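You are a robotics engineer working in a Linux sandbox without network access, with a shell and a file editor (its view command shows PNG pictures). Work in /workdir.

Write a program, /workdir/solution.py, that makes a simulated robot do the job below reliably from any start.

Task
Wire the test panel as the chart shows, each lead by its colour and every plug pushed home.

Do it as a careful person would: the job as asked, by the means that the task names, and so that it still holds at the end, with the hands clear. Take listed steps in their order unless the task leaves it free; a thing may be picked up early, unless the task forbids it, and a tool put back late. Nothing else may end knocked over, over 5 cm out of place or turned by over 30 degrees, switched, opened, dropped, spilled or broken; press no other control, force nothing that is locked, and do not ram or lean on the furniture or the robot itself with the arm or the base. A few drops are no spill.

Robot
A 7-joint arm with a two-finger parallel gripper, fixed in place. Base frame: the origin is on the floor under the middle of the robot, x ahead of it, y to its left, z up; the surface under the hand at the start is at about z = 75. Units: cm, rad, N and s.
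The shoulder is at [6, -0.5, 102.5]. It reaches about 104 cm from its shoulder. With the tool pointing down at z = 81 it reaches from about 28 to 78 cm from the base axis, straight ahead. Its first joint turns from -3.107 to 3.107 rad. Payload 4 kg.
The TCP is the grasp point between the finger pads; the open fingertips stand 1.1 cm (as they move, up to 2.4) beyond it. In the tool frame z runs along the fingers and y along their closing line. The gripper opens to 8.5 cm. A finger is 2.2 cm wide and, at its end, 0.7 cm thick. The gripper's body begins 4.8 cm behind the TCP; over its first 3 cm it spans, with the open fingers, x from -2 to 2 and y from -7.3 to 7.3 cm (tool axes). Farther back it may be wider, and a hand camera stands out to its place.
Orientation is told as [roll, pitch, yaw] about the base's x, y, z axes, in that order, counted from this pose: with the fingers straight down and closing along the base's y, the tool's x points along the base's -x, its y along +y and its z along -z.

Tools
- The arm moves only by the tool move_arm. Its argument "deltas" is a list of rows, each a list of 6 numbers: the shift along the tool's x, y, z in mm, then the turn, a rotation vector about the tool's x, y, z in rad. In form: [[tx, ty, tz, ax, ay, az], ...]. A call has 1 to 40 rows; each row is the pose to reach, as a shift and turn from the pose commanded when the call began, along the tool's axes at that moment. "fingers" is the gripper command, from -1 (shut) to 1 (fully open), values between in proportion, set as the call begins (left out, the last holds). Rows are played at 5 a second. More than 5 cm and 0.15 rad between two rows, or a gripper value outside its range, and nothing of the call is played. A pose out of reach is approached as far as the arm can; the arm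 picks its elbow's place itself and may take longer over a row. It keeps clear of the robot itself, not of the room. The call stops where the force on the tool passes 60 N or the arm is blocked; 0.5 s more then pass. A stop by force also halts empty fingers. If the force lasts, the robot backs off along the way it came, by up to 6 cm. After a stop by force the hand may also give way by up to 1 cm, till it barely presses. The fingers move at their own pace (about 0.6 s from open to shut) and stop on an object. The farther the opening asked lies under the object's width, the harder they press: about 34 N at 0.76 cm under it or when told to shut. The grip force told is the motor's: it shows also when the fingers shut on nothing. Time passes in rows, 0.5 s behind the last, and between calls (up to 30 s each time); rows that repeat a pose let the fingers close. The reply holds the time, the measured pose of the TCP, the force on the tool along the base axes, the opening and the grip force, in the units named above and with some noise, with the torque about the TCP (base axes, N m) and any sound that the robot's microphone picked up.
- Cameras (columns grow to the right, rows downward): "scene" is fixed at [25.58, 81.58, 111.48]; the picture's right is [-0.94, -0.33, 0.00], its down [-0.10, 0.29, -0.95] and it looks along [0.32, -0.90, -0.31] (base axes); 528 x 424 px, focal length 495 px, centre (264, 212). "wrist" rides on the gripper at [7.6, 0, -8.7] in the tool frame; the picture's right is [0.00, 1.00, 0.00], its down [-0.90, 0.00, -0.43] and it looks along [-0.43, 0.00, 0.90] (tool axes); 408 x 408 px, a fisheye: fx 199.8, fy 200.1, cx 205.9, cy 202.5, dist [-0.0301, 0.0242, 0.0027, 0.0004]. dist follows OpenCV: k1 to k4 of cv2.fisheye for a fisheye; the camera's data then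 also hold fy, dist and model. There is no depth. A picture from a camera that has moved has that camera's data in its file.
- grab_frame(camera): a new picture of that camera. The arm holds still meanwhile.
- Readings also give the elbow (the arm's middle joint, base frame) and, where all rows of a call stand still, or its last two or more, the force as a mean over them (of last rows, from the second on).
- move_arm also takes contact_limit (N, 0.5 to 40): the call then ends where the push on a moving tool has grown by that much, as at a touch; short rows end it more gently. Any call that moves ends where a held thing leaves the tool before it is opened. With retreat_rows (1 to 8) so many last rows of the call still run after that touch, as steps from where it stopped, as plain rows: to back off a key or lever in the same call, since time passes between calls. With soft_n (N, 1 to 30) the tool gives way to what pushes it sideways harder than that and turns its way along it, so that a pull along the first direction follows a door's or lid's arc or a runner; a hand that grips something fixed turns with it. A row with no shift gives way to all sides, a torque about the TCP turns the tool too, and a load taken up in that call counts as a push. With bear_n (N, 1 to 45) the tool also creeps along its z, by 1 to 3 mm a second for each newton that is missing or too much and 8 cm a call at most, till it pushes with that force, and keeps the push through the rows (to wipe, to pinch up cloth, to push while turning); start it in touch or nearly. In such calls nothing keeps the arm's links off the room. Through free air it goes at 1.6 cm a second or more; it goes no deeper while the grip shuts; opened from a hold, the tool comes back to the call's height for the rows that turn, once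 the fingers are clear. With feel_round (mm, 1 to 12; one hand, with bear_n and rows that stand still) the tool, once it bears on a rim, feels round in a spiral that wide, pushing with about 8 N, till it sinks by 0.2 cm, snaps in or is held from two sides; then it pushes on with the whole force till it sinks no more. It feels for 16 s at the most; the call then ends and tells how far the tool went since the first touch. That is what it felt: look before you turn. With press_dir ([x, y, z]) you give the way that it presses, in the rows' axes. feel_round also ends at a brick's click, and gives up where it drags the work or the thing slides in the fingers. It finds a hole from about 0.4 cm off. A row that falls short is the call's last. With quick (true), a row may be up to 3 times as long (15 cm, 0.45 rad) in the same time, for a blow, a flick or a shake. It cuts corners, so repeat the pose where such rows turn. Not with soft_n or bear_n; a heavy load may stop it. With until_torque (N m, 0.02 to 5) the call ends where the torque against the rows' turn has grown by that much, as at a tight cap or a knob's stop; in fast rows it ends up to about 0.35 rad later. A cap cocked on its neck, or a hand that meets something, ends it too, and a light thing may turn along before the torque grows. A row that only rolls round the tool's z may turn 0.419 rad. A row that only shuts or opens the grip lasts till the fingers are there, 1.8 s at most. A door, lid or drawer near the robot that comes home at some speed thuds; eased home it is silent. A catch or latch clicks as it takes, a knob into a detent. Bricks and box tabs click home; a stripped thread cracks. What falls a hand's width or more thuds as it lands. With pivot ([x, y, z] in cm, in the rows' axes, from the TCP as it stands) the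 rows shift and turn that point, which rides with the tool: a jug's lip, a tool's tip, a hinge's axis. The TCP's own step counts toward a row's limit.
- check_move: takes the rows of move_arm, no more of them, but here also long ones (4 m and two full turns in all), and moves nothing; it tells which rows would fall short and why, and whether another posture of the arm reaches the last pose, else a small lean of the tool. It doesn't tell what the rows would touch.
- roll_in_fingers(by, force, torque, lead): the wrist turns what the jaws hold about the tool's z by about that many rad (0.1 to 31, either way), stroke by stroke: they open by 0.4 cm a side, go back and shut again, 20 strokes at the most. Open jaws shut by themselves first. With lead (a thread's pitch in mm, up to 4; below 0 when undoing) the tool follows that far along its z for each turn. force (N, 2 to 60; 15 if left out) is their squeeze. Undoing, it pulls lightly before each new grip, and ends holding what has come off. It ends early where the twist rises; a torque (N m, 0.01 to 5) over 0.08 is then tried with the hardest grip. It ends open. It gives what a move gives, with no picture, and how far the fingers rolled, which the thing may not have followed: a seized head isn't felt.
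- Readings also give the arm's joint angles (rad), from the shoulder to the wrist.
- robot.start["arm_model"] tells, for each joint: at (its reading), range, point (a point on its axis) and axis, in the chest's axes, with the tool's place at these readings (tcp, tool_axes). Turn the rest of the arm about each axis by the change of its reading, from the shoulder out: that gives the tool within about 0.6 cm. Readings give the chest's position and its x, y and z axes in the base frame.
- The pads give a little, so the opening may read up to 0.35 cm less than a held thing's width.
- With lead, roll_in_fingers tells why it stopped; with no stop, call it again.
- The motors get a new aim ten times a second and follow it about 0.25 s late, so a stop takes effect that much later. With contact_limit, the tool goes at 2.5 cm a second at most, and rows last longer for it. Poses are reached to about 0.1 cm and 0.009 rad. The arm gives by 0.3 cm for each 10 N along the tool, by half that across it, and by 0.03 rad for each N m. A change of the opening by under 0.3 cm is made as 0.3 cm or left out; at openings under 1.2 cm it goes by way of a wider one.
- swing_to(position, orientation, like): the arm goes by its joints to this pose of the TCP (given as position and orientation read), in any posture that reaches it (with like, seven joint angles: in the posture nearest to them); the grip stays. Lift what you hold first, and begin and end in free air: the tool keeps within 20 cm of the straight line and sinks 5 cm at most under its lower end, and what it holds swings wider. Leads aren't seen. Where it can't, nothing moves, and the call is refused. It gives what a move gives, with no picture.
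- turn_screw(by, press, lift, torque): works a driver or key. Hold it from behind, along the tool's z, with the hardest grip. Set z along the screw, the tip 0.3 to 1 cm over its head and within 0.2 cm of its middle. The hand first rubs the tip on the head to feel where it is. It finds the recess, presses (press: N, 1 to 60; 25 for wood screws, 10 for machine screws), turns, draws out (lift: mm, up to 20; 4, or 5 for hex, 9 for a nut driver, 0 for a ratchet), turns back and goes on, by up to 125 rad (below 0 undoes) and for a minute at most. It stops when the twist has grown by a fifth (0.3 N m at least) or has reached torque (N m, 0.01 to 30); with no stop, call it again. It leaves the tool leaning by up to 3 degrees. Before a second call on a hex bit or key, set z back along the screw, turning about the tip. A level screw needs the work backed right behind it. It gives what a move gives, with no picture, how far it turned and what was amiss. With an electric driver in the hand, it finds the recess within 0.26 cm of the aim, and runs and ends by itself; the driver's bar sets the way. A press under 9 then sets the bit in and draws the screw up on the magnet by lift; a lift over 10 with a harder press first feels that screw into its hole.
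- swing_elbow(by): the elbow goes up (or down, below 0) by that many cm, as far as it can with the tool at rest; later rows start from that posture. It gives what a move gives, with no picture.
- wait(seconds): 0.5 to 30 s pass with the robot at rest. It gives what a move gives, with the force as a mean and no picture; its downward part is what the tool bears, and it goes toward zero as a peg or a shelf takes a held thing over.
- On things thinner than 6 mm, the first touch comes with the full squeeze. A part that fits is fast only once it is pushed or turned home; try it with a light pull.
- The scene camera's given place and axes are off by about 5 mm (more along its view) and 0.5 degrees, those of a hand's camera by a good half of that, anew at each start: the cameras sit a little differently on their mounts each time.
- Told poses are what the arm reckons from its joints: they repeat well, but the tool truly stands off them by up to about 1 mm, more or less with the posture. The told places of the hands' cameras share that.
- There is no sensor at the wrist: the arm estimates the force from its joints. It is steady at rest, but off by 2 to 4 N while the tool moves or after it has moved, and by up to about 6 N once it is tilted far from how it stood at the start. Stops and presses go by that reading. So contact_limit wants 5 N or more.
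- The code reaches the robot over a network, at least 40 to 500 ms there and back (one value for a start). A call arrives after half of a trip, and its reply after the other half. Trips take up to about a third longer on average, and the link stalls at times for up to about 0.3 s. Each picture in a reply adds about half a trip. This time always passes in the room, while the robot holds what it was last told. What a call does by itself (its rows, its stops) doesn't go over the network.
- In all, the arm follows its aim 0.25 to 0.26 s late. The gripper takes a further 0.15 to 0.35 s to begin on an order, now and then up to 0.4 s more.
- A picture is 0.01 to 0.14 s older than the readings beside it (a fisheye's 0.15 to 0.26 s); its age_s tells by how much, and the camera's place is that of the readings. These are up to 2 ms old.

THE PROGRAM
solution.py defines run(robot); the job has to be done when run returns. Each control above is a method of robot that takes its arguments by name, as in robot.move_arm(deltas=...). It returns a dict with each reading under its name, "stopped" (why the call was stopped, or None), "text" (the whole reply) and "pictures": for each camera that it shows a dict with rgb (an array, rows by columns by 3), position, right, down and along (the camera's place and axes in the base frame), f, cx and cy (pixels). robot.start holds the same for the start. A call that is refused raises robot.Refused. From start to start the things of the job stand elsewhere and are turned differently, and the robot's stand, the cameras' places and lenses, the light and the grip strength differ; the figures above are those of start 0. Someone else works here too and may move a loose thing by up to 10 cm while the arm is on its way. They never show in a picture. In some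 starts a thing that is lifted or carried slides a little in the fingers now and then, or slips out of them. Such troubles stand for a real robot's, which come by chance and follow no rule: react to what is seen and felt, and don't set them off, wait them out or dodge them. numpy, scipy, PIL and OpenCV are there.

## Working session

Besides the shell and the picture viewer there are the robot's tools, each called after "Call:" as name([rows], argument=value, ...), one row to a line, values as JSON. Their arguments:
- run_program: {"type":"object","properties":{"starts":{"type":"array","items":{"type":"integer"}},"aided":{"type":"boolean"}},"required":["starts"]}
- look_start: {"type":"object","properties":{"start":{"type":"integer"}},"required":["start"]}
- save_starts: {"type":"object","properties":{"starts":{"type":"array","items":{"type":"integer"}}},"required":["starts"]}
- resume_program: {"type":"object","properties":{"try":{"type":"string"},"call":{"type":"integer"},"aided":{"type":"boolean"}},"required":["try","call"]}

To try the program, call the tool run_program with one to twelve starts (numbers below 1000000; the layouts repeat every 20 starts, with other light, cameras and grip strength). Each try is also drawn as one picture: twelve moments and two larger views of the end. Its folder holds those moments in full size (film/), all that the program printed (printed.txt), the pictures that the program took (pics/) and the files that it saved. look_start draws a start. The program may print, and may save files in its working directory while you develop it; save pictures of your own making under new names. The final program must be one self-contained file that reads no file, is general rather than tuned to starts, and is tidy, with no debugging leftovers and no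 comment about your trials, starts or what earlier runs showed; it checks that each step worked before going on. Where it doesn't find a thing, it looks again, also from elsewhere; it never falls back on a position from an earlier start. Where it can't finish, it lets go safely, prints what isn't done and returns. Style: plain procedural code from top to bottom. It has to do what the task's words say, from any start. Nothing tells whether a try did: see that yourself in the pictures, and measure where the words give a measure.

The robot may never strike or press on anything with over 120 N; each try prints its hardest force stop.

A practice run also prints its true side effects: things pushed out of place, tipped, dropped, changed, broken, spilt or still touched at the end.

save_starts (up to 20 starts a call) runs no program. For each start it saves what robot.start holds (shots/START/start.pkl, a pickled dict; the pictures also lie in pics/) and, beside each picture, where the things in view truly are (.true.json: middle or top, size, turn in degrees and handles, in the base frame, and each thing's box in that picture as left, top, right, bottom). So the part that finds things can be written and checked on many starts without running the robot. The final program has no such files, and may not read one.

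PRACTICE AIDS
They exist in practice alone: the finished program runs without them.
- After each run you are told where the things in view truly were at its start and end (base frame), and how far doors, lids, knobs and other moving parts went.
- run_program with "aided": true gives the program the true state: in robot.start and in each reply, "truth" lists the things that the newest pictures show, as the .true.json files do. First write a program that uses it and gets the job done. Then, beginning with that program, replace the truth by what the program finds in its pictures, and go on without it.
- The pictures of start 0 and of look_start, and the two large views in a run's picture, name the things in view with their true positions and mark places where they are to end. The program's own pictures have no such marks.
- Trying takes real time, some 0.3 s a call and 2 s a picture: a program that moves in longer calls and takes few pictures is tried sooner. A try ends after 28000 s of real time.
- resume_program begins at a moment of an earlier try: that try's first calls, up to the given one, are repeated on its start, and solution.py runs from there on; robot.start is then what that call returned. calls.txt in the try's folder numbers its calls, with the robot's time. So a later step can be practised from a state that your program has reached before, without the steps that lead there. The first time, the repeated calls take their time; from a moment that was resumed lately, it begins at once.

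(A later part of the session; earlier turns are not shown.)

View /workdir/pics/b.png

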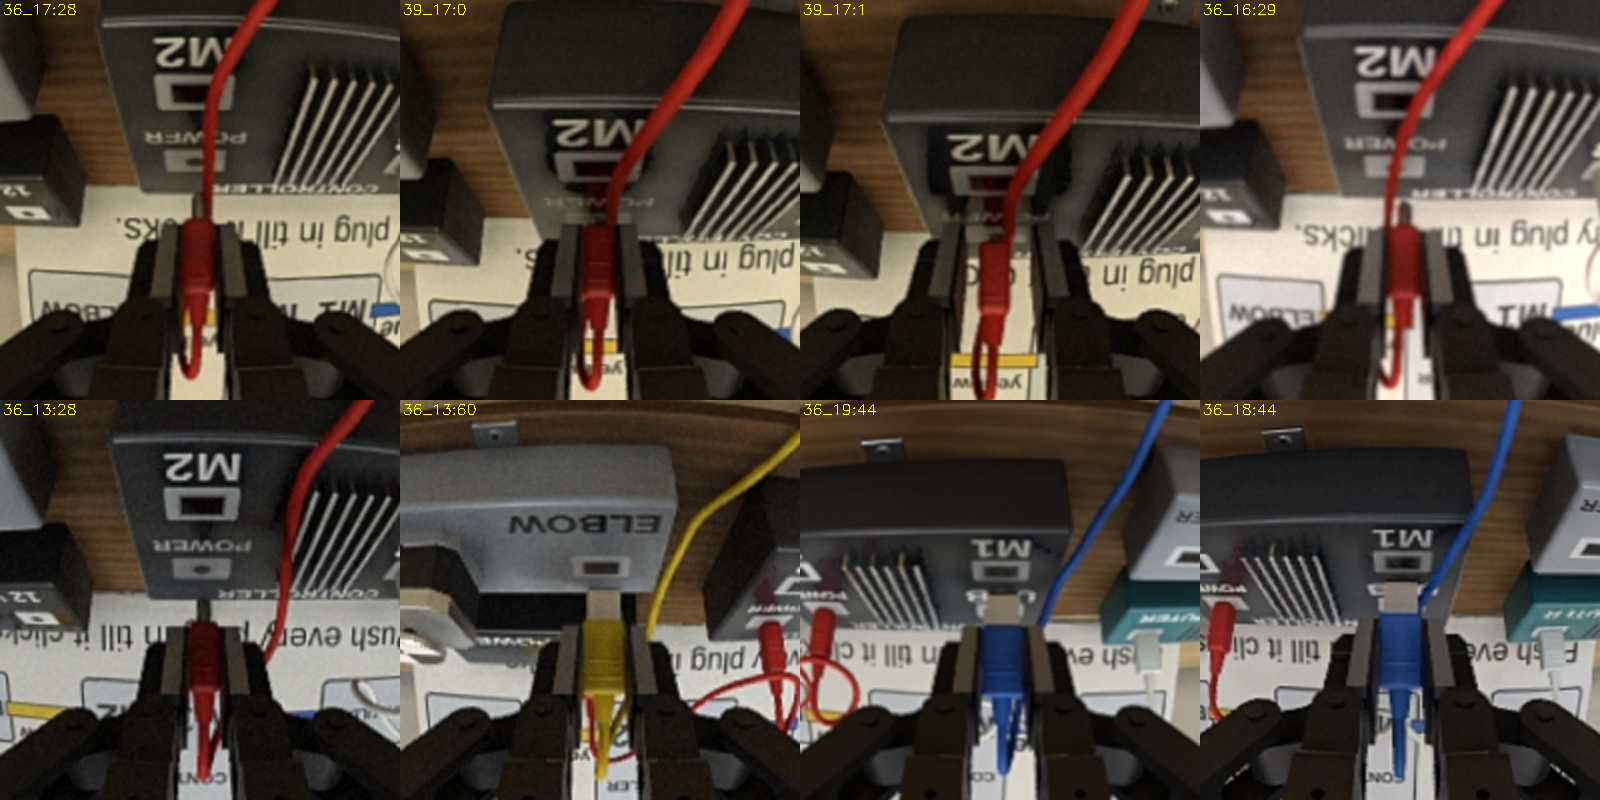

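```bash
cd /workdir && ls && ls parts dev && wc -l parts/*.py && cat parts/p1_geom.py
```

```text
dev
parts
parts_v20
parts_v22
parts_v25
parts_v33
parts_v36
pics
runs
shots
solution.py
start0
dev:
ba0.pkl
ba0.py
base.py
crop.py
dbg.py
e1.py
ed.py
geo.py
hist.py
ik.py
lg.sh
lib.py
loose.py
m_a.py
m_p.py
m_t.py
main1.py
main2.py
main3.py
main4.py
main5.py
main5x.py
main6.py
main7.py
main8.py
mk.py
pan.py
pf.py
pl.sh
pp.sh
pr.py
pre.py
resume.py
show.py
sm.py
t1.py
t10.py
t11.py
t12.py
t13.py
t2.py
t3.py
t4.py
t5.py
t6.py
t7.py
t8.py
t9.py
tags.py
tr.sh
trs.py

parts:
p1_geom.py
p2_panel.py
p3_plugs.py
p4_plan.py
p5_motion.py
p6_job.py
  143 parts/p1_geom.py
  106 parts/p2_panel.py
  219 parts/p3_plugs.py
  165 parts/p4_plan.py
  141 parts/p5_motion.py
  436 parts/p6_job.py
 1210 total
"""Wires the drive test panel with its four leads.

Lengths are in cm. A pose is a point and a 3 x 3 matrix whose columns are its axes.
Panel axes: u from its front edge to its back, v to the left along it, w up. Their origin
lies on the controller's top, amid its four sockets.
Plug axes: x the way it points, y across its broad side, z across its flat side. Their
origin is the middle of the grip's front face, which ends up on the socket.
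"""
from contextlib import suppress
from itertools import cycle, product

import cv2
import numpy as np
from scipy import ndimage
from scipy.optimize import least_squares
from scipy.spatial.transform import Rotation

UP = np.array([0.0, 0.0, 1.0])
TOOL_DOWN = np.diag([-1.0, 1.0, -1.0])
NOMINAL_TABLE = 75.0
CAMERA = np.array([7.6, 0.0, -8.7])  # the hand camera, in tool axes
WRIST = 31.0  # from the TCP back to the wrist
UPPER_ARM, FOREARM = 42.1, 31.4
FINGER_ROW = 226  # below this row the hand's picture shows the gripper

# The chart's four links, each with the socket first that leaves room for the loose end on
# its left. The back row comes first, because the hand reaches it across the front row.
LINKS = [("USB", "COMPUTER"), ("POWER", "12 V POWER"), ("M1", "SHOULDER"), ("ELBOW", "M2")]

# The panel. Blocks are (u from, u to, v from, v to, w of the top).
PANEL_HEIGHT = 4.42
BLOCKS = {
    "board": (-7.4, 11.6, -25.0, 25.0, -3.65),
    "controller": (-4.7, 5.05, -6.85, 6.85, 0.0),
    "fins": (-3.3, 3.1, -1.6, 1.6, 0.7),
    "shoulder": (-5.95, 0.2, 10.5, 22.3, -0.8),
    "elbow": (-5.95, 0.2, -22.3, -10.5, -0.8),
    "shoulder motor": (-4.9, -0.5, 17.2, 21.6, 3.3),
    "elbow motor": (-4.9, -0.5, -21.6, -17.2, 3.3),
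    "computer": (3.6, 9.65, 11.4, 21.4, -0.6),
    "supply": (3.75, 9.65, -21.7, -11.0, 0.15),
}
SOCKETS = {
    "M1": (-2.0, 4.5, 0.0), "M2": (-2.0, -4.5, 0.0),
    "USB": (2.0, 4.5, 0.0), "POWER": (2.0, -4.5, 0.0),
    "SHOULDER": (-2.0, 12.9, -0.8), "ELBOW": (-2.0, -12.9, -0.8),
    "COMPUTER": (7.52, 13.9, -0.6), "12 V POWER": (7.45, -13.4, 0.15),
}
HOLES = {"M1": (0.95, 1.35), "M2": (0.95, 1.35), "SHOULDER": (0.95, 1.35), "ELBOW": (0.95, 1.35),
         "USB": (0.6, 1.35), "COMPUTER": (0.6, 1.35), "POWER": (0.7,), "12 V POWER": (0.7,)}

# The plugs: the grip's length, half width, half thickness and edge radius; the metal tip's
# length, half width and half thickness. A tapering sleeve joins the grip to the cable.
DRIVE_PLUG = {"grip": (2.6, 0.75, 0.6, 0.12), "tip": (1.2, 0.6, 0.4), "round": False}
PLUGS = {"blue": DRIVE_PLUG, "yellow": DRIVE_PLUG,
         "white": {"grip": (2.5, 0.8, 0.45, 0.12), "tip": (0.9, 0.6, 0.23), "round": False},
         "red": {"grip": (2.6, 0.55, 0.55, 0.28), "tip": (0.9, 0.28, 0.28), "round": True}}
SLEEVE = 1.1
# Ways to draw a lead to its first socket, each of which rolls the far plug differently: how far in front
# and to the left of the socket it hangs, how far left it is laid half way and at the end, and the plug's swing.
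TRAILS = {
    "USB": [(30, 7.5, 5.2, 1.2, 172), (30, -3.5, -3, -2, 183), (24, 9, 8, 2, 165), (27, 4, 4, 2.5, 180), (25, -2, -3, -2, 188)],
    "POWER": [(30, 8.4, 5.9, 1.5, 172), (26, 4, 4, 2, 175), (30, -3.5, -3, -2, 183)],
    "M1": [(26, 6.5, 4.3, 1.2, 172), (20, 9.5, 9, 2, 165), (26, -3.4, -2.8, -2, 183), (21, 2, 3, 2, 175), (20, -4, -5, -2, 192)],
    "ELBOW": [(20, 15, 10, 2, 165), (20, 12, 9.5, 2, 165), (21, 3, 4, 2, 175), (20, -4, -5, -2, 192), (26, -3.4, -2.8, -2, 183)],
}
WOOD = np.array([1.0, 0.885, 0.71])  # the table's hue where the white lead looks white


# ---------------------------------------------------------------- geometry and cameras

def turn(vector):
    return cv2.Rodrigues(np.asarray(vector, float))[0]


def turn_between(a, b):
    """Rotation vector, in base axes, that takes the axes a to the axes b."""
    return Rotation.from_matrix(b @ a.T).as_rotvec()


def unit(v):
    return v / np.linalg.norm(v)


def wrap(angle):
    return (angle + np.pi) % (2 * np.pi) - np.pi


def make_view(picture, mount=np.zeros(6)):
    """A picture with its camera, the camera's pose corrected by `mount` (shift, turn)."""
    left, _, right = np.linalg.svd(np.array([picture["right"], picture["down"], picture["along"]], float).T)
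    axes = left @ right
    return {"rgb": np.asarray(picture["rgb"], np.float32), "raw": picture,
            "at": np.array(picture["position"], float) + axes @ mount[:3], "axes": axes @ turn(mount[3:]),
            "f": np.array([picture["f"], picture.get("fy", picture["f"])]),
            "centre": np.array([picture["cx"], picture["cy"]]) - 0.5, "dist": picture.get("dist"),
            "fisheye": picture.get("model") == "fisheye"}


def project(view, points):
    """Pixel places of points; what lies behind a plain lens lands far outside the picture."""
    q = (np.asarray(points, float) - view["at"]) @ view["axes"]
    if not view["fisheye"]:
        return view["centre"] + view["f"] * q[..., :2] / np.maximum(q[..., 2:], 1e-3)
    radius = np.hypot(q[..., 0], q[..., 1]) + 1e-9
    angle = np.arctan2(radius, q[..., 2])
    k, a2 = view["dist"], np.minimum(angle, 1.5) ** 2
    bent = angle * (1 + a2 * (k[0] + a2 * (k[1] + a2 * (k[2] + a2 * k[3]))))
    return view["centre"] + view["f"] * q[..., :2] * (bent / radius)[..., None]


def sample(image, pixels):
    pixels = np.clip(pixels, -1e4, 1e4).astype(np.float32)
    return cv2.remap(image, pixels[..., 0], pixels[..., 1], cv2.INTER_LINEAR)


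def plane_grid(origin, axes, u_range, v_range, per_cm):
    """Points of a plane; rows run along the first axis, columns along the second."""
    u = np.arange(round(u_range[0] * per_cm), round(u_range[1] * per_cm) + 1) / per_cm
    v = np.arange(round(v_range[0] * per_cm), round(v_range[1] * per_cm) + 1) / per_cm
    return origin + u[:, None, None] * axes[:, 0] + v[None, :, None] * axes[:, 1]


def on_panel(panel, point):
    return panel["at"] + np.asarray(point, float) @ panel["axes"].T


def in_panel(panel, point):
    return (np.asarray(point, float) - panel["at"]) @ panel["axes"]


def ramp(x, low, high):
    return np.clip((x - low) / (high - low), 0, 1)


def to_plane(view, pixel, height):
    """The point at that height which the fisheye shows at that pixel."""
    flat = (np.asarray(pixel, float) - view["centre"]) / view["f"]
    angle = bent = np.linalg.norm(flat) + 1e-9
    for _ in range(8):
        angle = bent / np.polyval([*view["dist"][::-1], 1], angle ** 2)
    ray = view["axes"] @ [*(flat * np.sin(angle) / bent), np.cos(angle)]
    return view["at"] + ray * (height - view["at"][2]) / ray[2]
```

```bash
cd /workdir && cat parts/p6_job.py
```

```text
# ---------------------------------------------------------------- looking

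def measure_panel(job, scene):
    """Finds the panel, then fits its pose and the hand camera's mount to pictures from all round."""
    job["panel"], score = rough_panel(make_view(scene))
    if score < 0.15:
        return None
    side = np.sign(job["winding"])
    travel(job, [panel_pose(job, [-6, 0, 21], np.pi, -0.3)], side, rest=2)
    views = [look(job)]
    job["panel"], match = lock_on_panel(views[0], job["panel"])
    if match < 0.6:
        return None
    for point, swing, lean in [([0, 0, 9], np.pi, -0.6), ([0, -8 * side, 11], side * np.pi / 2, 0), ([-8, 0, 10], 0, 0),
                               ([-3, 0, 7], 0, 0.55), ([0, 8 * side, 11], -side * np.pi / 2, 0)]:
        travel(job, [panel_pose(job, point, swing, lean)], side, rest=2)
        views.append(look(job))
    job["panel"], job["mount"], count, error = adjust([view["raw"] for view in views], job["panel"])
    job["table"] = job["panel"]["at"][2] - PANEL_HEIGHT
    job["gains"] = colour_gains(views, job["panel"])
    say("panel", job["panel"]["at"], score, match, count, error, job["gains"])
    return views[4] if count >= 16 and error < 0.5 else None


def read_chart(job, view):
    """The sockets for each colour. White and red fit one link each; the chart's bars tell the other two."""
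    foot = on_panel(job["panel"], [13, 0, -PANEL_HEIGHT])
    sheet = job["panel"]["axes"] @ turn([0, -0.94, 0])
    left, right = (project(view, plane_grid(foot, sheet, (3, 16), span, 3)) for span in ((2, 18), (-18, -2)))
    bars = colour_map(view, "blue", job["gains"]) - colour_map(view, "yellow", job["gains"])
    balance = sample(bars, left).sum() - sample(bars, right).sum()
    say("chart", float(balance))
    return dict(zip(("white", "red", "blue", "yellow") if balance > 0 else ("white", "red", "yellow", "blue"), LINKS))


def survey(job, colour, anchor, attempt):
    """Looks down on the table, from other places at each attempt. Lists the lead's loose plugs: (pose, picture)."""
    u, v = [(-25, 0), (-22, 7), (-27, -7)][attempt % 3]
    found, job["overview"] = [], []
    for side in [SOCKETS[anchor][1] + 6] if anchor else [18, -18]:
        travel(job, hop_to(job, panel_pose(job, [u, v + side, 16]), 18), rest=2, fingers=opening(3.0))
        view = look(job)
        job["overview"].append(view)
        for score, pose in spot_plugs(view, colour, job["gains"], job["panel"]):
            if anchor and (pose[0] - on_panel(job["panel"], SOCKETS[anchor])) @ pose[1][:, 0] < 0:
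                pose = nudged(pose, np.array([0, 0, 0, 0, 0, np.pi]))
            if not anchor or np.linalg.norm(pose[0] - on_panel(job["panel"], SOCKETS[anchor])) < 27:
                found.append((score - 0.004 * np.linalg.norm(pose[0] - view["at"]), pose, view))
    plugs = []
    for score, pose, view in sorted(found, key=lambda item: -item[0]):
        if score > 0.22 and all(np.linalg.norm(pose[0] - other[0]) > 5 for other, _ in plugs):
            plugs.append((pose, view))
            say("  spotted", colour, round(score, 2), in_panel(job["panel"], pose[0]))
    return plugs[:2 + attempt // 2]


def locate(job, colour, pose, first_view):
    """Looks closely from two sides at a spotted plug. Returns its pose and the pictures, or None."""
    middle, across = place_points(pose, [-1.3, 0, 0]), pose[1][:, 1]
    heading = np.arctan2(pose[1][1, 0], pose[1][0, 0])
    goals = [view_pose(job, middle, offset, heading) for offset in (9 * across, -9 * across)]
    views = []
    for goal in sorted(filter(None, goals), key=lambda goal: np.linalg.norm(goal[0] - job["tool"][0])):
        travel(job, hop_to(job, goal, 16 if job["seated"] else 8), rest=2)
        views.append(look(job))
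    views += [first_view] * (len(views) < 2)
    ray = (first_view["at"] - middle) / (first_view["at"] - middle)[2]
    slack = [1, 1, 1, 0.01, 0.5, 0.5]
    guesses = [nudged((pose[0] + ray * height, pose[1]), np.array([0, 0, 0, 0, pitch, 0]))
               for height, pitch in ((0, 0), (0.7, 0.3), (1.4, 0.6), (2.2, 0.9))]
    pose, _ = max((fit_outline(views, colour, job["gains"], guess, slack, (4.0,)) for guess in guesses), key=lambda fit: fit[1])
    fits = []
    for roll in (0, 0.8) if PLUGS[colour]["round"] else (0, 0.8, 1.57, -0.8):
        rolled, match = fit_outline(views, colour, job["gains"], (pose[0], pose[1] @ turn([roll, 0, 0])), slack, (3.0, 2.0))
        fits.append((*fit_faces(views, colour, rolled, [0.5, 0.5, 0.5, 0.7, 0.3, 0.3]), match))
    pose, cost, _ = min(fits, key=lambda fit: fit[1])
    report(job, colour, pose, "faces", [(round(c, 1), roll_of(p), round(m, 2)) for p, c, m in fits])
    if max(fit[2] for fit in fits) < 0.72 or not np.isfinite(cost):
        return None
    thick = PLUGS[colour]["grip"][2]
    if abs(pose[1][2, 0]) < 0.09 and place_points(pose, [-1.3, 0, 0])[2] - job["table"] < thick + 0.15:
        if abs(pose[1][2, 1]) < 0.25 or PLUGS[colour]["round"]:
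            pose = (np.array([*pose[0][:2], job["table"] + thick]), turn(np.arctan2(pose[1][1, 0], pose[1][0, 0]) * UP))
    return pose, views


def plugs_in_place(job):
    """The sockets in which pictures from two sides show a plug of the right colour."""
    shares = dict.fromkeys(SOCKETS, 0.0)
    for v in (9, -9):
        travel(job, hop_to(job, panel_pose(job, [-17, v, 12], 0, 0.5), 18), rest=2, fingers=opening(3.0))
        view = look(job)
        for colour, link in job["leads"].items():
            for socket in link:
                face = on_panel(job["panel"], SOCKETS[socket]) + plane_grid(
                    0, job["panel"]["axes"][:, [2, 1]], (0.8, 2.4), (-0.4, 0.4), 5)
                shares[socket] = max(shares[socket], sample(colour_map(view, colour, job["gains"]), project(view, face)).mean())
    say("shares", {k: round(float(x), 2) for k, x in shares.items()})
    return {socket for socket, share in shares.items() if share > 0.5}


# ---------------------------------------------------------------- taking and laying down

def still_there(job, colour, pose):
    """Whether a last look from close by shows the plug where it was."""
    view = look(job)
    seen, match = fit_outline([view], colour, job["gains"], pose, [1, 1, 1, 0.01, 0.05, 0.1], (3.0, 2.0))
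    aside = np.cross(place_points(seen, [-1.3, 0, 0]) - place_points(pose, [-1.3, 0, 0]), unit(pose[0] - view["at"]))
    say("  confirm", round(match, 2), np.linalg.norm(aside), (seen[0] - pose[0]) @ pose[1])
    return match > 0.6 and np.linalg.norm(aside) < 0.4


def square_grip(job, colour):
    """Whether the opening is that of a plug held by its narrow sides. A round-tipped one may be held any way."""
    _, wide, thick, _ = PLUGS[colour]["grip"]
    widest = np.hypot(wide, thick) if PLUGS[colour]["round"] else wide
    return 2 * wide - 0.2 < job["width"] < 2 * widest + 0.15


def take(job, colour, pose, plans, anyhow=False):
    """Grips a plug by the first of the plans that is in reach. Returns its pose in tool axes, or None."""
    for plan in plans:
        (point, axes), away = plan["tool"], plan["away"]
        way = hop_to(job, (point + 3 * away, axes), 14 if job["seated"] else 10)
        if in_reach(job, way + [(point, axes)]):
            break
    else:
        return None
    say("  plan", plan["cost"], "open", plan["opening"], "slant %.0f" % np.degrees(np.arccos(plan["hold"][1][0, 0])), "up", away[2], "stretch", stretch(job, plan["tool"]))
    if not travel(job, way, rest=3, fingers=opening(plan["opening"])) or not still_there(job, colour, pose):
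        return None
    travel(job, [(point + away, axes)], step=1.0)
    travel(job, [(point, axes)], rest=2, step=0.25, contact_limit=8)
    shut_gently(job, plan["width"])
    hold = ((plan["plug"] - job["tool"][0]) @ job["tool"][1] * [1, 0, 1], plan["hold"][1])
    say("  gripped", job["width"], "short", (job["tool"][0] - point) @ pose[1])
    good = 0.7 < job["width"] < 2.3 if anyhow else square_grip(job, colour) and (job["tool"][0] - point) @ away < 0.45
    if not good:
        set_fingers(job, plan["opening"])
        travel(job, [eased(job, (point + 5 * away, axes))])
        return None
    travel(job, [eased(job, (point + 2 * away + 3 * UP, axes))], step=1.5)
    check_hold(job, colour, hold)
    return hold


def holding(job):
    return abs(job["reply"]["width"] - job["width"]) < 0.2


def let_go(job):
    """Opens the fingers a little and draws them back: over the panel along the tool, over the table upward."""
    set_fingers(job, job["width"] + 1.2)
    point, axes = job["tool"]
    back = -axes[:, 2] if in_panel(job["panel"], point)[0] > BLOCKS["board"][0] else 0.5 * UP
    travel(job, [eased(job, (point + 7 * back, axes)), eased(job, (point + 12 * back + 4 * UP, axes))], step=2.5)


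def lay_down(job, colour, hold, anchor):
    """Lays the held plug on a free spot, with its lead drawn out straight behind it."""
    point, axes = job["tool"]
    tool, forward = plan_rest(job, colour, hold, anchor) if job["reply"]["width"] > 0.15 else (None, None)
    say("  lay down", tool and in_panel(job["panel"], tool[0]), job["reply"]["width"])
    lift = [(point + 4 * UP, axes)]
    ahead = job["panel"]["axes"][:, 0] * min(0, -14 - in_panel(job["panel"], point)[0])
    if not tool:
        travel(job, lift)
    elif anchor:
        travel(job, lift + [(point + 4 * UP + ahead / 2, axes), (tool[0] + 5 * UP, tool[1])], step=3)
    else:
        travel(job, lift + [(point + 6 * UP + 1.5 * ahead, axes)], step=3)
        travel(job, hop_to(job, (tool[0] - 22 * forward + 25 * UP, tool[1]), 28), rest=6, step=3)
    if tool:
        travel(job, [(tool[0] + 2.5 * UP, tool[1])], step=2)
        travel(job, [tool], step=0.5, contact_limit=8)
        job["laid"] = job["tool"][0]
    let_go(job)
    peek(job, "laid down")


def fetch(job, colour, socket, anchor, attempt):
    """Takes a loose plug so that it can go into the socket. Returns its pose in tool axes, or None.

    A free lead whose plugs both lie badly is laid down anew instead.
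    """
    slants = (50, 46, 42, 38) if SOCKETS[socket][0] > 0 else (50, 46, 42, 38, 34)
    options, awkward = [], None
    for rank, (pose, view) in enumerate(survey(job, colour, anchor, attempt)):
        plans = [] if anchor else plan_grip(job, colour, pose, clutter_map(job, [view], colour, pose[0]), slants)
        cost = plans[0]["cost"] if plans else 20
        if job["laid"] is not None and np.linalg.norm(pose[0] - job["laid"]) < 7:
            cost -= 20
        options.append((0.1 * rank + cost + 30 * (np.linalg.norm(pose[0] - job["tried"]) < 3.5), pose, view))
    for _, pose, view in sorted(options, key=lambda option: option[0]):
        found = locate(job, colour, pose, view)
        if found:
            pose, clutter = found[0], clutter_map(job, found[1], colour, found[0][0])
            plans = plan_grip(job, colour, pose, clutter, slants)
            say("  plans", [round(float(plan["cost"]), 1) for plan in plans[:3]])
            if plans and plans[0]["cost"] < 6 + min(attempt, 2) and (anchor or job["misses"] % 3 < 2):
                job["tried"] = pose[0]
                return take(job, colour, pose, plans)
            if anchor:
                job["misses"] += 2
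                return None
            awkward = awkward or (pose, clutter)
    hold = awkward and take(job, colour, awkward[0], plan_grip(job, colour, *awkward, (25, 12, 0), True), True)
    if hold:
        lay_down(job, colour, hold, None)
        job["misses"] = -1
    return None


# ---------------------------------------------------------------- plugging in

def plug_pose(job, hold, point, swing=180, pitch=88):
    """The tool's pose for a held plug at a point in panel axes. In degrees, the plug is turned by `swing`
    from pointing along u, and pitched down."""
    axes = turn(np.radians(swing) * UP) @ turn([0, np.radians(pitch), 0])
    return tool_for(hold, on_panel(job["panel"], point), job["panel"]["axes"] @ axes)


def trail(job, hold, socket, way):
    """Lifts the whole lead and draws it to the socket in one of the TRAILS; its far plug stays on the table."""
    (u, v, w), (ahead, left, midway, aside, swing) = SOCKETS[socket], way
    point, axes = job["tool"]
    start = in_panel(job["panel"], point)
    stops = [plug_pose(job, hold, [u - share * ahead, v + np.interp(share, [0, 0.58, 1], [aside, midway, left]), height], swing, pitch)
             for share, height, pitch in ((0.7, 22, 50), (1, 22, 20), (0.86, 15.5, 25), (0.58, 8.5, 40), (0.23, 5, 73), (0, w + 4.5, 85))]
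    if start[0] > BLOCKS["board"][0] and abs(start[1]) < 20:
        lift = [plug_pose(job, hold, [-8, start[1], 13], 180, 70), stops[0]]
    else:
        lift = [(point + 8 * UP, tool_axes(heading_of(axes))), plug_pose(job, hold, [-20, v + 12, 21], 90, 50)]
    travel(job, lift + [eased(job, stops[1])], rest=8, step=3)
    say("  trail", way)
    peek(job, "hang")
    stops = stops[2:] + [plug_pose(job, hold, [u, v, w + 2.4])]
    return holding(job) and travel(job, [eased(job, pose) for pose in stops], step=1.5)


def carry(job, hold, socket):
    """Brings the second plug from the table to above its socket."""
    u, v, w = SOCKETS[socket]
    between = (v + in_panel(job["panel"], job["tool"][0])[1]) / 2
    ways = [([-11, between, 6], 170, 55), ([-7, v, 7], 180, 85), ([u, v, 5], 180, 88), ([u, v, w + 2.4], 180, 88)]
    return holding(job) and travel(job, [eased(job, plug_pose(job, hold, *way)) for way in ways], step=2.0)


def push_line(job):
    """The way to aim a push: the slanted arm yields to the back, so it leans to the front."""
    return job["panel"]["axes"] @ unit(np.array([-0.25, 0, -1]))


def held_at(job, hold):
    """The held plug's place in panel axes."""
    return in_panel(job["panel"], place_points(job["tool"], hold[0]))


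def press(job, hold, force):
    """Pushes a plug down its socket until the force has grown that much, and turns against the wrist's give."""
    start = held_at(job, hold)
    end = start + 3.5 * push_line(job) @ job["panel"]["axes"]
    travel(job, [plug_pose(job, hold, start), plug_pose(job, hold, end, 180, 85)], step=0.25, contact_limit=force)


def prod(job, colour, hold, socket, shift):
    """Sets the plug down that far beside the socket's middle and bears on it lightly.

    Returns where its tip then is, counted from the socket.
    """
    place = np.array(SOCKETS[socket]) + [0, 0, PLUGS[colour]["tip"][0]]
    above = plug_pose(job, hold, place + [*shift, 0.45])
    point, axes = job["tool"]
    travel(job, [(point + max(0, above[0][2] + 0.3 - point[2]) * UP, axes), (above[0] + 0.3 * UP, above[1])], rest=1, step=0.5)
    travel(job, [above], rest=2)
    point, axes = job["tool"][0] - 0.35 * UP, job["tool"][1]
    travel(job, [(point, axes), (point + 2.5 * push_line(job), axes)], step=0.15, contact_limit=12)
    return held_at(job, hold) - place


def feel_rim(job, colour, hold, socket):
    """The height at which the tip stands on the socket's rim. A high reading may be the cable, so it tries both sides."""
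    height = prod(job, colour, hold, socket, [0, -0.9])[2]
    return height if height < 0.25 else min(height, prod(job, colour, hold, socket, [0, 0.9])[2])


def push_home(job, colour, hold, socket):
    """Prods for the hole, always at the likeliest place, and pushes the plug in. Tells whether it clicked.

    It gives up where the rim seems too low: the plug has then slid or turned in the fingers.
    """
    check_hold(job, colour, hold)
    shifts = np.mgrid[-0.7:0.71:0.04, -0.6:0.61:0.04].reshape(2, -1).T

    def catch(spots):
        return np.exp(-(((spots[..., None, :] - shifts) / 0.11) ** 4).sum(-1))

    chance, reach = np.exp(-0.5 * ((shifts / [0.2, 0.14]) ** 2).sum(1)), catch(shifts)
    job["heard"].discard("snap")
    for _ in range(3):
        rim = feel_rim(job, colour, hold, socket)
        say("  rim", rim)
        for count in range(9):
            if rim < -0.45 or not holding(job):
                check_hold(job, colour, hold)
                return False
            shift = shifts[(reach @ chance).argmax()]
            tip = prod(job, colour, hold, socket, shift)
            say("  prod", shift, tip)
            chance *= (1 - 0.9 * catch(tip[:2])) * (1 - 0.3 * catch(shift))
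            if tip[2] < rim - 0.27:
                for force in (24, 32):
                    press(job, hold, force)
                    say("  push", socket, count, force, held_at(job, hold) - SOCKETS[socket], job["heard"])
                    if "snap" in job["heard"]:
                        return True
                break
    check_hold(job, colour, hold)
    return False


def regrip(job, colour, socket):
    """Grips the plug that sits in the socket. Returns its pose in tool axes, or None."""
    _, wide, thick, _ = PLUGS[colour]["grip"]
    hold = hold_for(np.radians(50), thick + 0.1, 0.5)
    point, axes = plug_pose(job, hold, SOCKETS[socket], 180, 90)
    if not travel(job, hop_to(job, (point - 12 * axes[:, 2] + 2 * UP, axes), 18), fingers=opening(2.8)):
        return None
    travel(job, [(point - 4 * axes[:, 2], axes)], rest=2, step=2)
    travel(job, [(point, axes)], rest=2, step=0.5, contact_limit=10)
    shut_gently(job, 2 * wide)
    say("  regrip", socket, job["width"], job["tool"][0] - point)
    if arrived(job, (point, axes), 0.4):
        if square_grip(job, colour):
            return hold
        if job["width"] < 0.7:
            job["seated"].discard(socket)
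    let_go(job)
    return None


def pull_out(job, colour, socket):
    """Unplugs a lead to lay it anew. Returns the plug's pose in tool axes, or None."""
    hold = regrip(job, colour, socket)
    if not hold:
        return None
    point, axes = job["tool"]
    travel(job, [(point - 2.0 * push_line(job), axes)], step=0.25, contact_limit=35)
    say("  pulled", job["tool"][0] - point, job["heard"], job["reply"]["width"])
    if "pop" not in job["heard"] and job["tool"][0][2] < point[2] + 1.5:
        let_go(job)
        return None
    travel(job, [(point + 3.5 * UP, axes)], step=0.5)
    job["heard"].discard("pop")
    job["seated"].discard(socket)
    return hold


def check_plugs(job):
    """Looks at the panel. Plugs that aren't seen, or all if one was heard to come loose, are felt and pressed."""
    unwind(job)
    doubtful = job["seated"] - plugs_in_place(job) or job["seated"] & set(SOCKETS if "pop" in job["heard"] else ())
    say("  doubtful", doubtful, job["heard"])
    job["heard"].discard("pop")
    for colour, link in job["leads"].items():
        for socket in doubtful.intersection(link):
            hold = regrip(job, colour, socket)
            if hold:
                press(job, hold, 26)
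                let_go(job)


def wire_lead(job, colour):
    """Plugs in both ends of a lead. Where the second end is not to be had, it unplugs the first and lays it anew."""
    link, job["misses"], job["laid"] = job["leads"][colour], 0, None
    ways = cycle(TRAILS[link[0]])
    job["colour"] = colour
    for attempt in range(30):
        if "pop" in job["heard"]:
            check_plugs(job)
        inside = [socket for socket in link if socket in job["seated"]]
        if len(inside) == 2:
            return
        say("=====", colour, attempt, inside)
        unwind(job)
        anchor = inside[0] if inside and job["misses"] < 3 else None
        socket = link[1] if anchor == link[0] else link[0]
        if inside and not anchor:
            hold, job["misses"] = pull_out(job, colour, inside[0]), 0
        else:
            hold = fetch(job, colour, socket, anchor, job["misses"])
        job["misses"] += 1
        if not hold:
            continue
        for _ in range(1 if anchor else 2):
            brought = holding(job) and (carry(job, hold, socket) if anchor else trail(job, hold, socket, next(ways)))
            if brought and push_home(job, colour, hold, socket):
                job["seated"].add(socket)
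                job["misses"] = 0
                let_go(job)
                peek(job, socket + " in")
                break
        else:
            lay_down(job, colour, hold, anchor)


def wire_panel(job):
    """Wires the leads in turn and checks them; what is missing gets two more rounds."""
    for _ in range(3):
        try:
            for colour in job["leads"]:
                wire_lead(job, colour)
            check_plugs(job)
            if len(job["seated"]) == len(SOCKETS):
                return
        except job["robot"].Refused:
            say("REFUSED", traceback.format_exc())
            let_go(job)


def run(robot):
    job = {"robot": robot, "shoulder": shoulder_place(robot.start), "mount": np.zeros(6), "heard": set(),
           "seated": set(), "tried": np.zeros(3), "width": 3.0, "rng": np.random.default_rng(0)}
    note(job, robot.start)
    view = measure_panel(job, robot.start["pictures"]["scene"])
    for _ in range(2):
        view = view or measure_panel(job, robot.grab_frame(camera="scene")["pictures"]["scene"])
    if not view:
        print("Nothing is wired: the panel was not found.")
        return
    job["leads"] = read_chart(job, view)
    wire_panel(job)
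    missing = [socket for socket in SOCKETS if socket not in job["seated"]]
    print("Not done, no plug in: " + ", ".join(missing) if missing else "All four leads are plugged in.")
```

```bash
cd /workdir && cat parts/p5_motion.py && cat dev/m_p.py dev/pp.sh dev/mk.py dev/main3.py dev/dbg.py
```

```text
# ---------------------------------------------------------------- moving the arm

def shoulder_place(start):
    return np.array(start["arm_model"]["point"][1]) @ np.array(start["chest axes"], float) + start["chest position"]


def tool_axes(heading, lean=0.0):
    """Fingers down with the camera on the side `heading`, then leaned so that they point that way."""
    return turn((heading + np.pi) * UP) @ turn([0, lean, 0]) @ TOOL_DOWN


def heading_of(axes):
    return np.arctan2(axes[1, 1], axes[0, 1]) + np.pi / 2


def panel_pose(job, point, swing=0.0, lean=0.0):
    """A pose of the tool given in panel axes."""
    axes = job["panel"]["axes"]
    return on_panel(job["panel"], point), tool_axes(np.arctan2(axes[1, 0], axes[0, 0]) + swing, lean)


def winding(job, point, axes, near):
    """How far the hand is turned from the middle of the wrist's range, counted nearest to `near`."""
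    wrist = point - WRIST * axes[:, 2] - job["shoulder"]
    return near + wrap(heading_of(axes) - np.arctan2(wrist[1], wrist[0]) - near)


def note(job, reply):
    """Keeps a reply, the tool's pose in it and the sounds that plugs made."""
    job["reply"] = reply
    job["tool"] = np.array(reply["position"], float), Rotation.from_euler("xyz", reply["orientation"]).as_matrix() @ TOOL_DOWN
    job["winding"] = winding(job, *job["tool"], reply["joint angles"][6] + 0.7 * reply["joint angles"][4])
    job["heard"] |= {word for word in ("snap", "pop") if word in str(reply.get("heard"))}
    return reply


def path_through(job, stops, side=1, step=4.5, swivel=0.14):
    """Poses from the tool's through `stops`, turning the way that the wrist allows.

    Near the end of the wrist's range `side` (1 or -1) tells which end to use.
    """
    poses, wound = [job["tool"]], job["winding"]
    for point, axes in stops:
        start, goal = poses[-1], winding(job, point, axes, wound)
        if abs(goal - wound) > 0.7:
            goal = winding(job, point, axes, 0.85 * side)
        yaw = goal - wound + wrap(heading_of(axes) - heading_of(start[1]) - goal + wound)
        tilt, wound = turn_between(start[1], turn(-yaw * UP) @ axes), goal
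        count = int(max(np.linalg.norm(point - start[0]) / step, np.linalg.norm(yaw * UP + tilt) / swivel)) + 1
        poses += [(start[0] + s * (point - start[0]), turn(s * yaw * UP) @ turn(s * tilt) @ start[1])
                  for s in np.arange(1, count + 1) / count]
    return poses[1:]


def rows_for(start, poses):
    """Rows of move_arm; their turns run on smoothly past half a turn."""
    rows, last = [], np.zeros(3)
    for point, axes in poses:
        vector = turn_between(start[1], axes) @ start[1]
        other = vector * (1 - 2 * np.pi / max(np.linalg.norm(vector), 1e-9))
        last = other if np.linalg.norm(last) > 2 and other @ last > 0 else vector
        rows.append([float(x) for x in (*(10 * (point - start[0]) @ start[1]), *last)])
    return rows


def arrived(job, pose, distance=0.6, angle=0.05):
    point, axes = job["tool"]
    return np.linalg.norm(point - pose[0]) < distance and np.linalg.norm(turn_between(axes, pose[1])) < angle


def travel(job, stops, side=1, rest=0, step=4.5, **options):
    """Moves through the poses `stops` and stays `rest` rows at the last. Tells whether it got there."""
    poses = path_through(job, stops, side, step) + stops[-1:] * rest
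    while True:
        count = 1
        while count < min(40, len(poses)) and np.linalg.norm(turn_between(job["tool"][1], poses[count][1])) < 2.8:
            count += 1
        reply = note(job, job["robot"].move_arm(deltas=rows_for(job["tool"], poses[:count]), **options))
        if reply["stopped"] or count == len(poses) or not arrived(job, poses[count - 1], 2.0, 0.13):
            return arrived(job, stops[-1])
        poses = poses[count - 1:]


def in_reach(job, stops):
    reply = job["robot"].check_move(deltas=rows_for(job["tool"], path_through(job, stops, 1, 9, 0.3)[:40]))
    return "would fall short" not in reply


def raised(job, pose, height):
    return eased(job, (np.array([*pose[0][:2], max(pose[0][2], job["table"] + height)]), pose[1]))


def hop_to(job, goal, height):
    """Stops on the way to a pose, at least that high above the table. The hand swings round upright."""
    def upright(point, axes):
        spots = [point, np.array([*(point - WRIST * axes[:, 2])[:2], point[2]])]
        nearer = min(spots, key=lambda spot: np.linalg.norm(spot - job["shoulder"]))
        return [(nearer, tool_axes(heading_of(axes)))] if axes[2, 2] > -0.85 else []

    start, end = raised(job, job["tool"], height), raised(job, goal, height)
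    return [start, *upright(*start), *upright(*end), end, goal]


def unwind(job):
    """Where the wrist has rolled over, swings the empty hand to a posture with all joints mid-range."""
    if abs(job["reply"]["joint angles"][4]) < 1.3:
        return
    travel(job, [raised(job, job["tool"], 28)])
    point, axes = panel_pose(job, [-25, 0, 24])
    bearing = np.arctan2(*(point - job["shoulder"])[1::-1])
    orientation = Rotation.from_matrix(axes @ TOOL_DOWN).as_euler("xyz").tolist()
    posture = [bearing + 0.3, 0.3, 0.35, 1.7, 0, 1.2, winding(job, point, axes, 0.0)]
    if job["tool"][0][2] > job["table"] + 20:
        with suppress(job["robot"].Refused):
            note(job, job["robot"].swing_to(position=point.tolist(), orientation=orientation, like=posture))
    say("  unwound", np.round(job["reply"]["joint angles"], 1))


def opening(width):
    """The gripper command for an opening in cm."""
    return float(np.clip(width / 4.25 - 1, -1, 1))


def set_fingers(job, width, rows=5):
    return note(job, job["robot"].move_arm(deltas=[[0] * 6] * rows, fingers=opening(width)))["width"]


def shut_gently(job, width):
    """Shuts the fingers on a thing of about that width, in steps, and rises off what gets under them."""
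    load = job["reply"]["contact_force"][2]
    for gap in np.arange(job["reply"]["width"] - 0.4, max(width + 0.1, 1.3), -0.4):
        set_fingers(job, gap, 2)
        if job["reply"]["contact_force"][2] > load + 6:
            travel(job, [(job["tool"][0] + 0.15 * UP, job["tool"][1])])
    job["width"] = set_fingers(job, 0)


def look(job):
    return make_view(job["robot"].grab_frame(camera="wrist")["pictures"]["wrist"], job["mount"])
def rock(job, hold, force, swing):
    axes = job["tool"][1]
    lean = turn_between(axes, plug_pose(job, hold, held_at(job, hold), 180, 88)[1]) @ axes
    angles = np.interp(np.arange(1, 41), [0, 8, 12, 19, 26, 31, 35, 38], swing * np.array([0, 0, 1, -1, 0.7, -0.5, 0.25, 0]))
    rows = [[0, 0, 0, *(lean + [0, angle, 0]).tolist()] for angle in angles]
    note(job, job["robot"].move_arm(deltas=rows, bear_n=force, press_dir=(push_line(job) @ axes).tolist(), pivot=hold[0].tolist()))


def run(robot):
    job = resumed(robot)
    hold = job["hold"]; socket = SOCK; colour = job["colour"]; place = np.array(SOCKETS[socket])
    job["heard"].clear()
    for shift in SHIFTS:
        tip = prod(job, colour, hold, socket, shift)
        if tip[2] < -0.12:
            break
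    for force, swing, fresh in LIMIT:
        t0 = job["reply"]["time"]
        if fresh:
            spot = held_at(job, hold)
            travel(job, [plug_pose(job, hold, spot + [0, 0, 0.1])], rest=2, step=0.3)
            set_fingers(job, job["width"] + 1.0)
            travel(job, [plug_pose(job, hold, [*spot[:2], place[2] + 0.4])], rest=2, step=0.3)
            check_hold(job, colour, hold)
            say("open")
            shut_gently(job, job["width"])
        rock(job, hold, force, swing)
        say(force, swing, tip, held_at(job, hold) - place, np.round(job["reply"]["contact_force"] @ job["panel"]["axes"]), job["reply"]["orientation"], job["heard"], job["reply"]["time"] - t0, str(job["reply"]["stopped"])[11:48])
        check_hold(job, colour, hold)
    let_go(job)
    dump()
#!/bin/bash
(echo; echo; echo "SOCK = '$3'"; echo "LIMIT = $4"; echo "SHIFTS = $5"; cat dev/m_p.py) > dev/m_a.py; python3 dev/mk.py m_a $1 $2
"""mk.py main [run_start time]: builds solution.py; with a run, embeds the job state at that time and prints the call number"""
import sys,glob,pickle
text=''.join(open(f).read() for f in sorted(glob.glob('parts/p*.py')))+open('dev/dbg.py').read()
if len(sys.argv)>2:
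    n,s=sys.argv[2].split('_'); run=f'runs/{int(n):03d}_start{s}'; t=float(sys.argv[3])
    jobs=pickle.load(open(run+'/jobs.pkl','rb')); key=min(jobs,key=lambda k:abs(k-t))
    text+='\nSTATE = %r\n'%jobs[key]
    calls=[l.split() for l in open(run+'/calls.txt') if l[0].isdigit()]
    print(run,min((c for c in calls if c[3]=='move_arm'),key=lambda c:abs(float(c[1])-key)),key)
text+=open(f'dev/{sys.argv[1]}.py').read()
compile(text,'solution.py','exec'); open('solution.py','w').write(text)


_run = run


def run(robot):
    try:
        _run(robot)
    except Exception as error:
        log(traceback.format_exc())
        print("CRASH", repr(error)[:100])
    dump()


# ---- development only
import pickle as _pickle, re, traceback
_LOG = {"shots": [], "events": [], "truth": []}
_look, _note = look, note
_FILE = open("log.txt", "w")
np.set_printoptions(precision=2, suppress=True, linewidth=200)


def log(*words):
    print(*words, file=_FILE, flush=True)


def say(*words):
    log(">>", *[round(float(w), 2) if isinstance(w, float) else w for w in words])


def _keep(job, c, reply):
    c = dict(c); c["truth"] = reply.get("truth"); c["pose"] = job["tool"]; c["gains"] = job.get("gains")
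    c["width"] = job["reply"]["width"]; c["mount"] = job["mount"]; c["panel"] = job.get("panel"); c["time"] = job["reply"]["time"]
    _LOG["shots"].append(c); _LOG["truth"] = reply.get("truth") or []
    job["calls"] = job.get("calls", 0) + 1
    return c


def look(job):
    reply = job["robot"].grab_frame(camera="wrist")
    c = _keep(job, reply["pictures"]["wrist"], reply)
    log(">> [shot %d]" % (len(_LOG["shots"]) - 1))
    view = make_view(c, job["mount"]); view["n"] = len(_LOG["shots"]) - 1
    return view


def peek(job, tag):
    reply = job["robot"].grab_frame(camera="scene")
    _keep(job, reply["pictures"]["scene"], reply)
    h = np.degrees(np.arctan2(job["panel"]["axes"][1, 0], job["panel"]["axes"][0, 0]))
    say("[scene %d]" % (len(_LOG["shots"]) - 1), tag, "t%.0f" % job["reply"]["time"], *["%s y%d t%d;" % (in_panel(job["panel"], t["centre"]).round(1), (t["yaw"] - h + 90) % 180 - 90, t["tilt"])
        for t in _LOG["truth"] if t["name"] == job.get("colour", "") + " plug"])


def roll_of(pose):
    return int((np.degrees(Rotation.from_matrix(pose[1]).as_euler("xyz")[0]) + 90) % 180 - 90)


def report(job, colour, pose, tag, *more):
    L = PLUGS[colour]; c = place_points(pose, [(L["tip"][0] - L["grip"][0] - SLEEVE) / 2, 0, 0])
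    ts = [t for t in _LOG["truth"] if t["name"] == colour + " plug"]
    _LOG["events"].append((tag, colour, pose, len(_LOG["shots"]) - 1))
    text = ""
    if ts:
        t = min(ts, key=lambda t: np.linalg.norm(c - t["centre"]))
        yaw = np.degrees(np.arctan2(pose[1][1, 1], pose[1][0, 1]))
        text = "err(d,w,n) %s yaw %.1f tilt %.1f" % ((c - t["centre"]) @ pose[1], (yaw - t["yaw"] + 90) % 180 - 90, np.degrees(np.arccos(abs(pose[1][2, 0]))) - t["tilt"])
    say("  " + tag, in_panel(job["panel"], c).round(1), "rpy", np.degrees(Rotation.from_matrix(job["panel"]["axes"].T @ pose[1]).as_euler("xyz")).round(0) if abs(pose[1][2, 0]) < 0.99 else "", text, *more)


def note(job, reply):
    _note(job, reply)
    job["calls"] = job.get("calls", 0) + 1
    log("   t%.1f" % reply["time"], in_panel(job["panel"], reply["position"]) if "panel" in job else "", np.round(reply["orientation"], 2), "F", reply["contact_force"], "w", reply["width"],
          "q", np.round(reply["joint angles"], 2), "el", reply["elbow"][2], reply.get("heard") or "", str(reply["stopped"] or "")[:170])
    return reply


def dump():
    _pickle.dump(_LOG["shots"], open("shots.pkl", "wb"))
    _pickle.dump(_LOG["events"], open("events.pkl", "wb"))
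    _pickle.dump(_LOG["jobs"], open("jobs.pkl", "wb"))


_LOG["jobs"] = {}
_note2 = note


def note(job, reply):
    _note2(job, reply)
    _LOG["jobs"][round(reply["time"], 1)] = _pickle.dumps({k: v for k, v in job.items() if k not in ("robot", "reply", "overview")})
    return reply


def resumed(robot):
    job = _pickle.loads(STATE); job["robot"] = robot; job["overview"] = []
    note(job, robot.move_arm(deltas=[[0] * 6]))
    return job


def check_hold(job, colour, hold):
    job["hold"] = hold
    view = look(job)
    report(job, colour, (place_points(job["tool"], hold[0]), job["tool"][1] @ hold[1]), "held", job["reply"]["width"])
```

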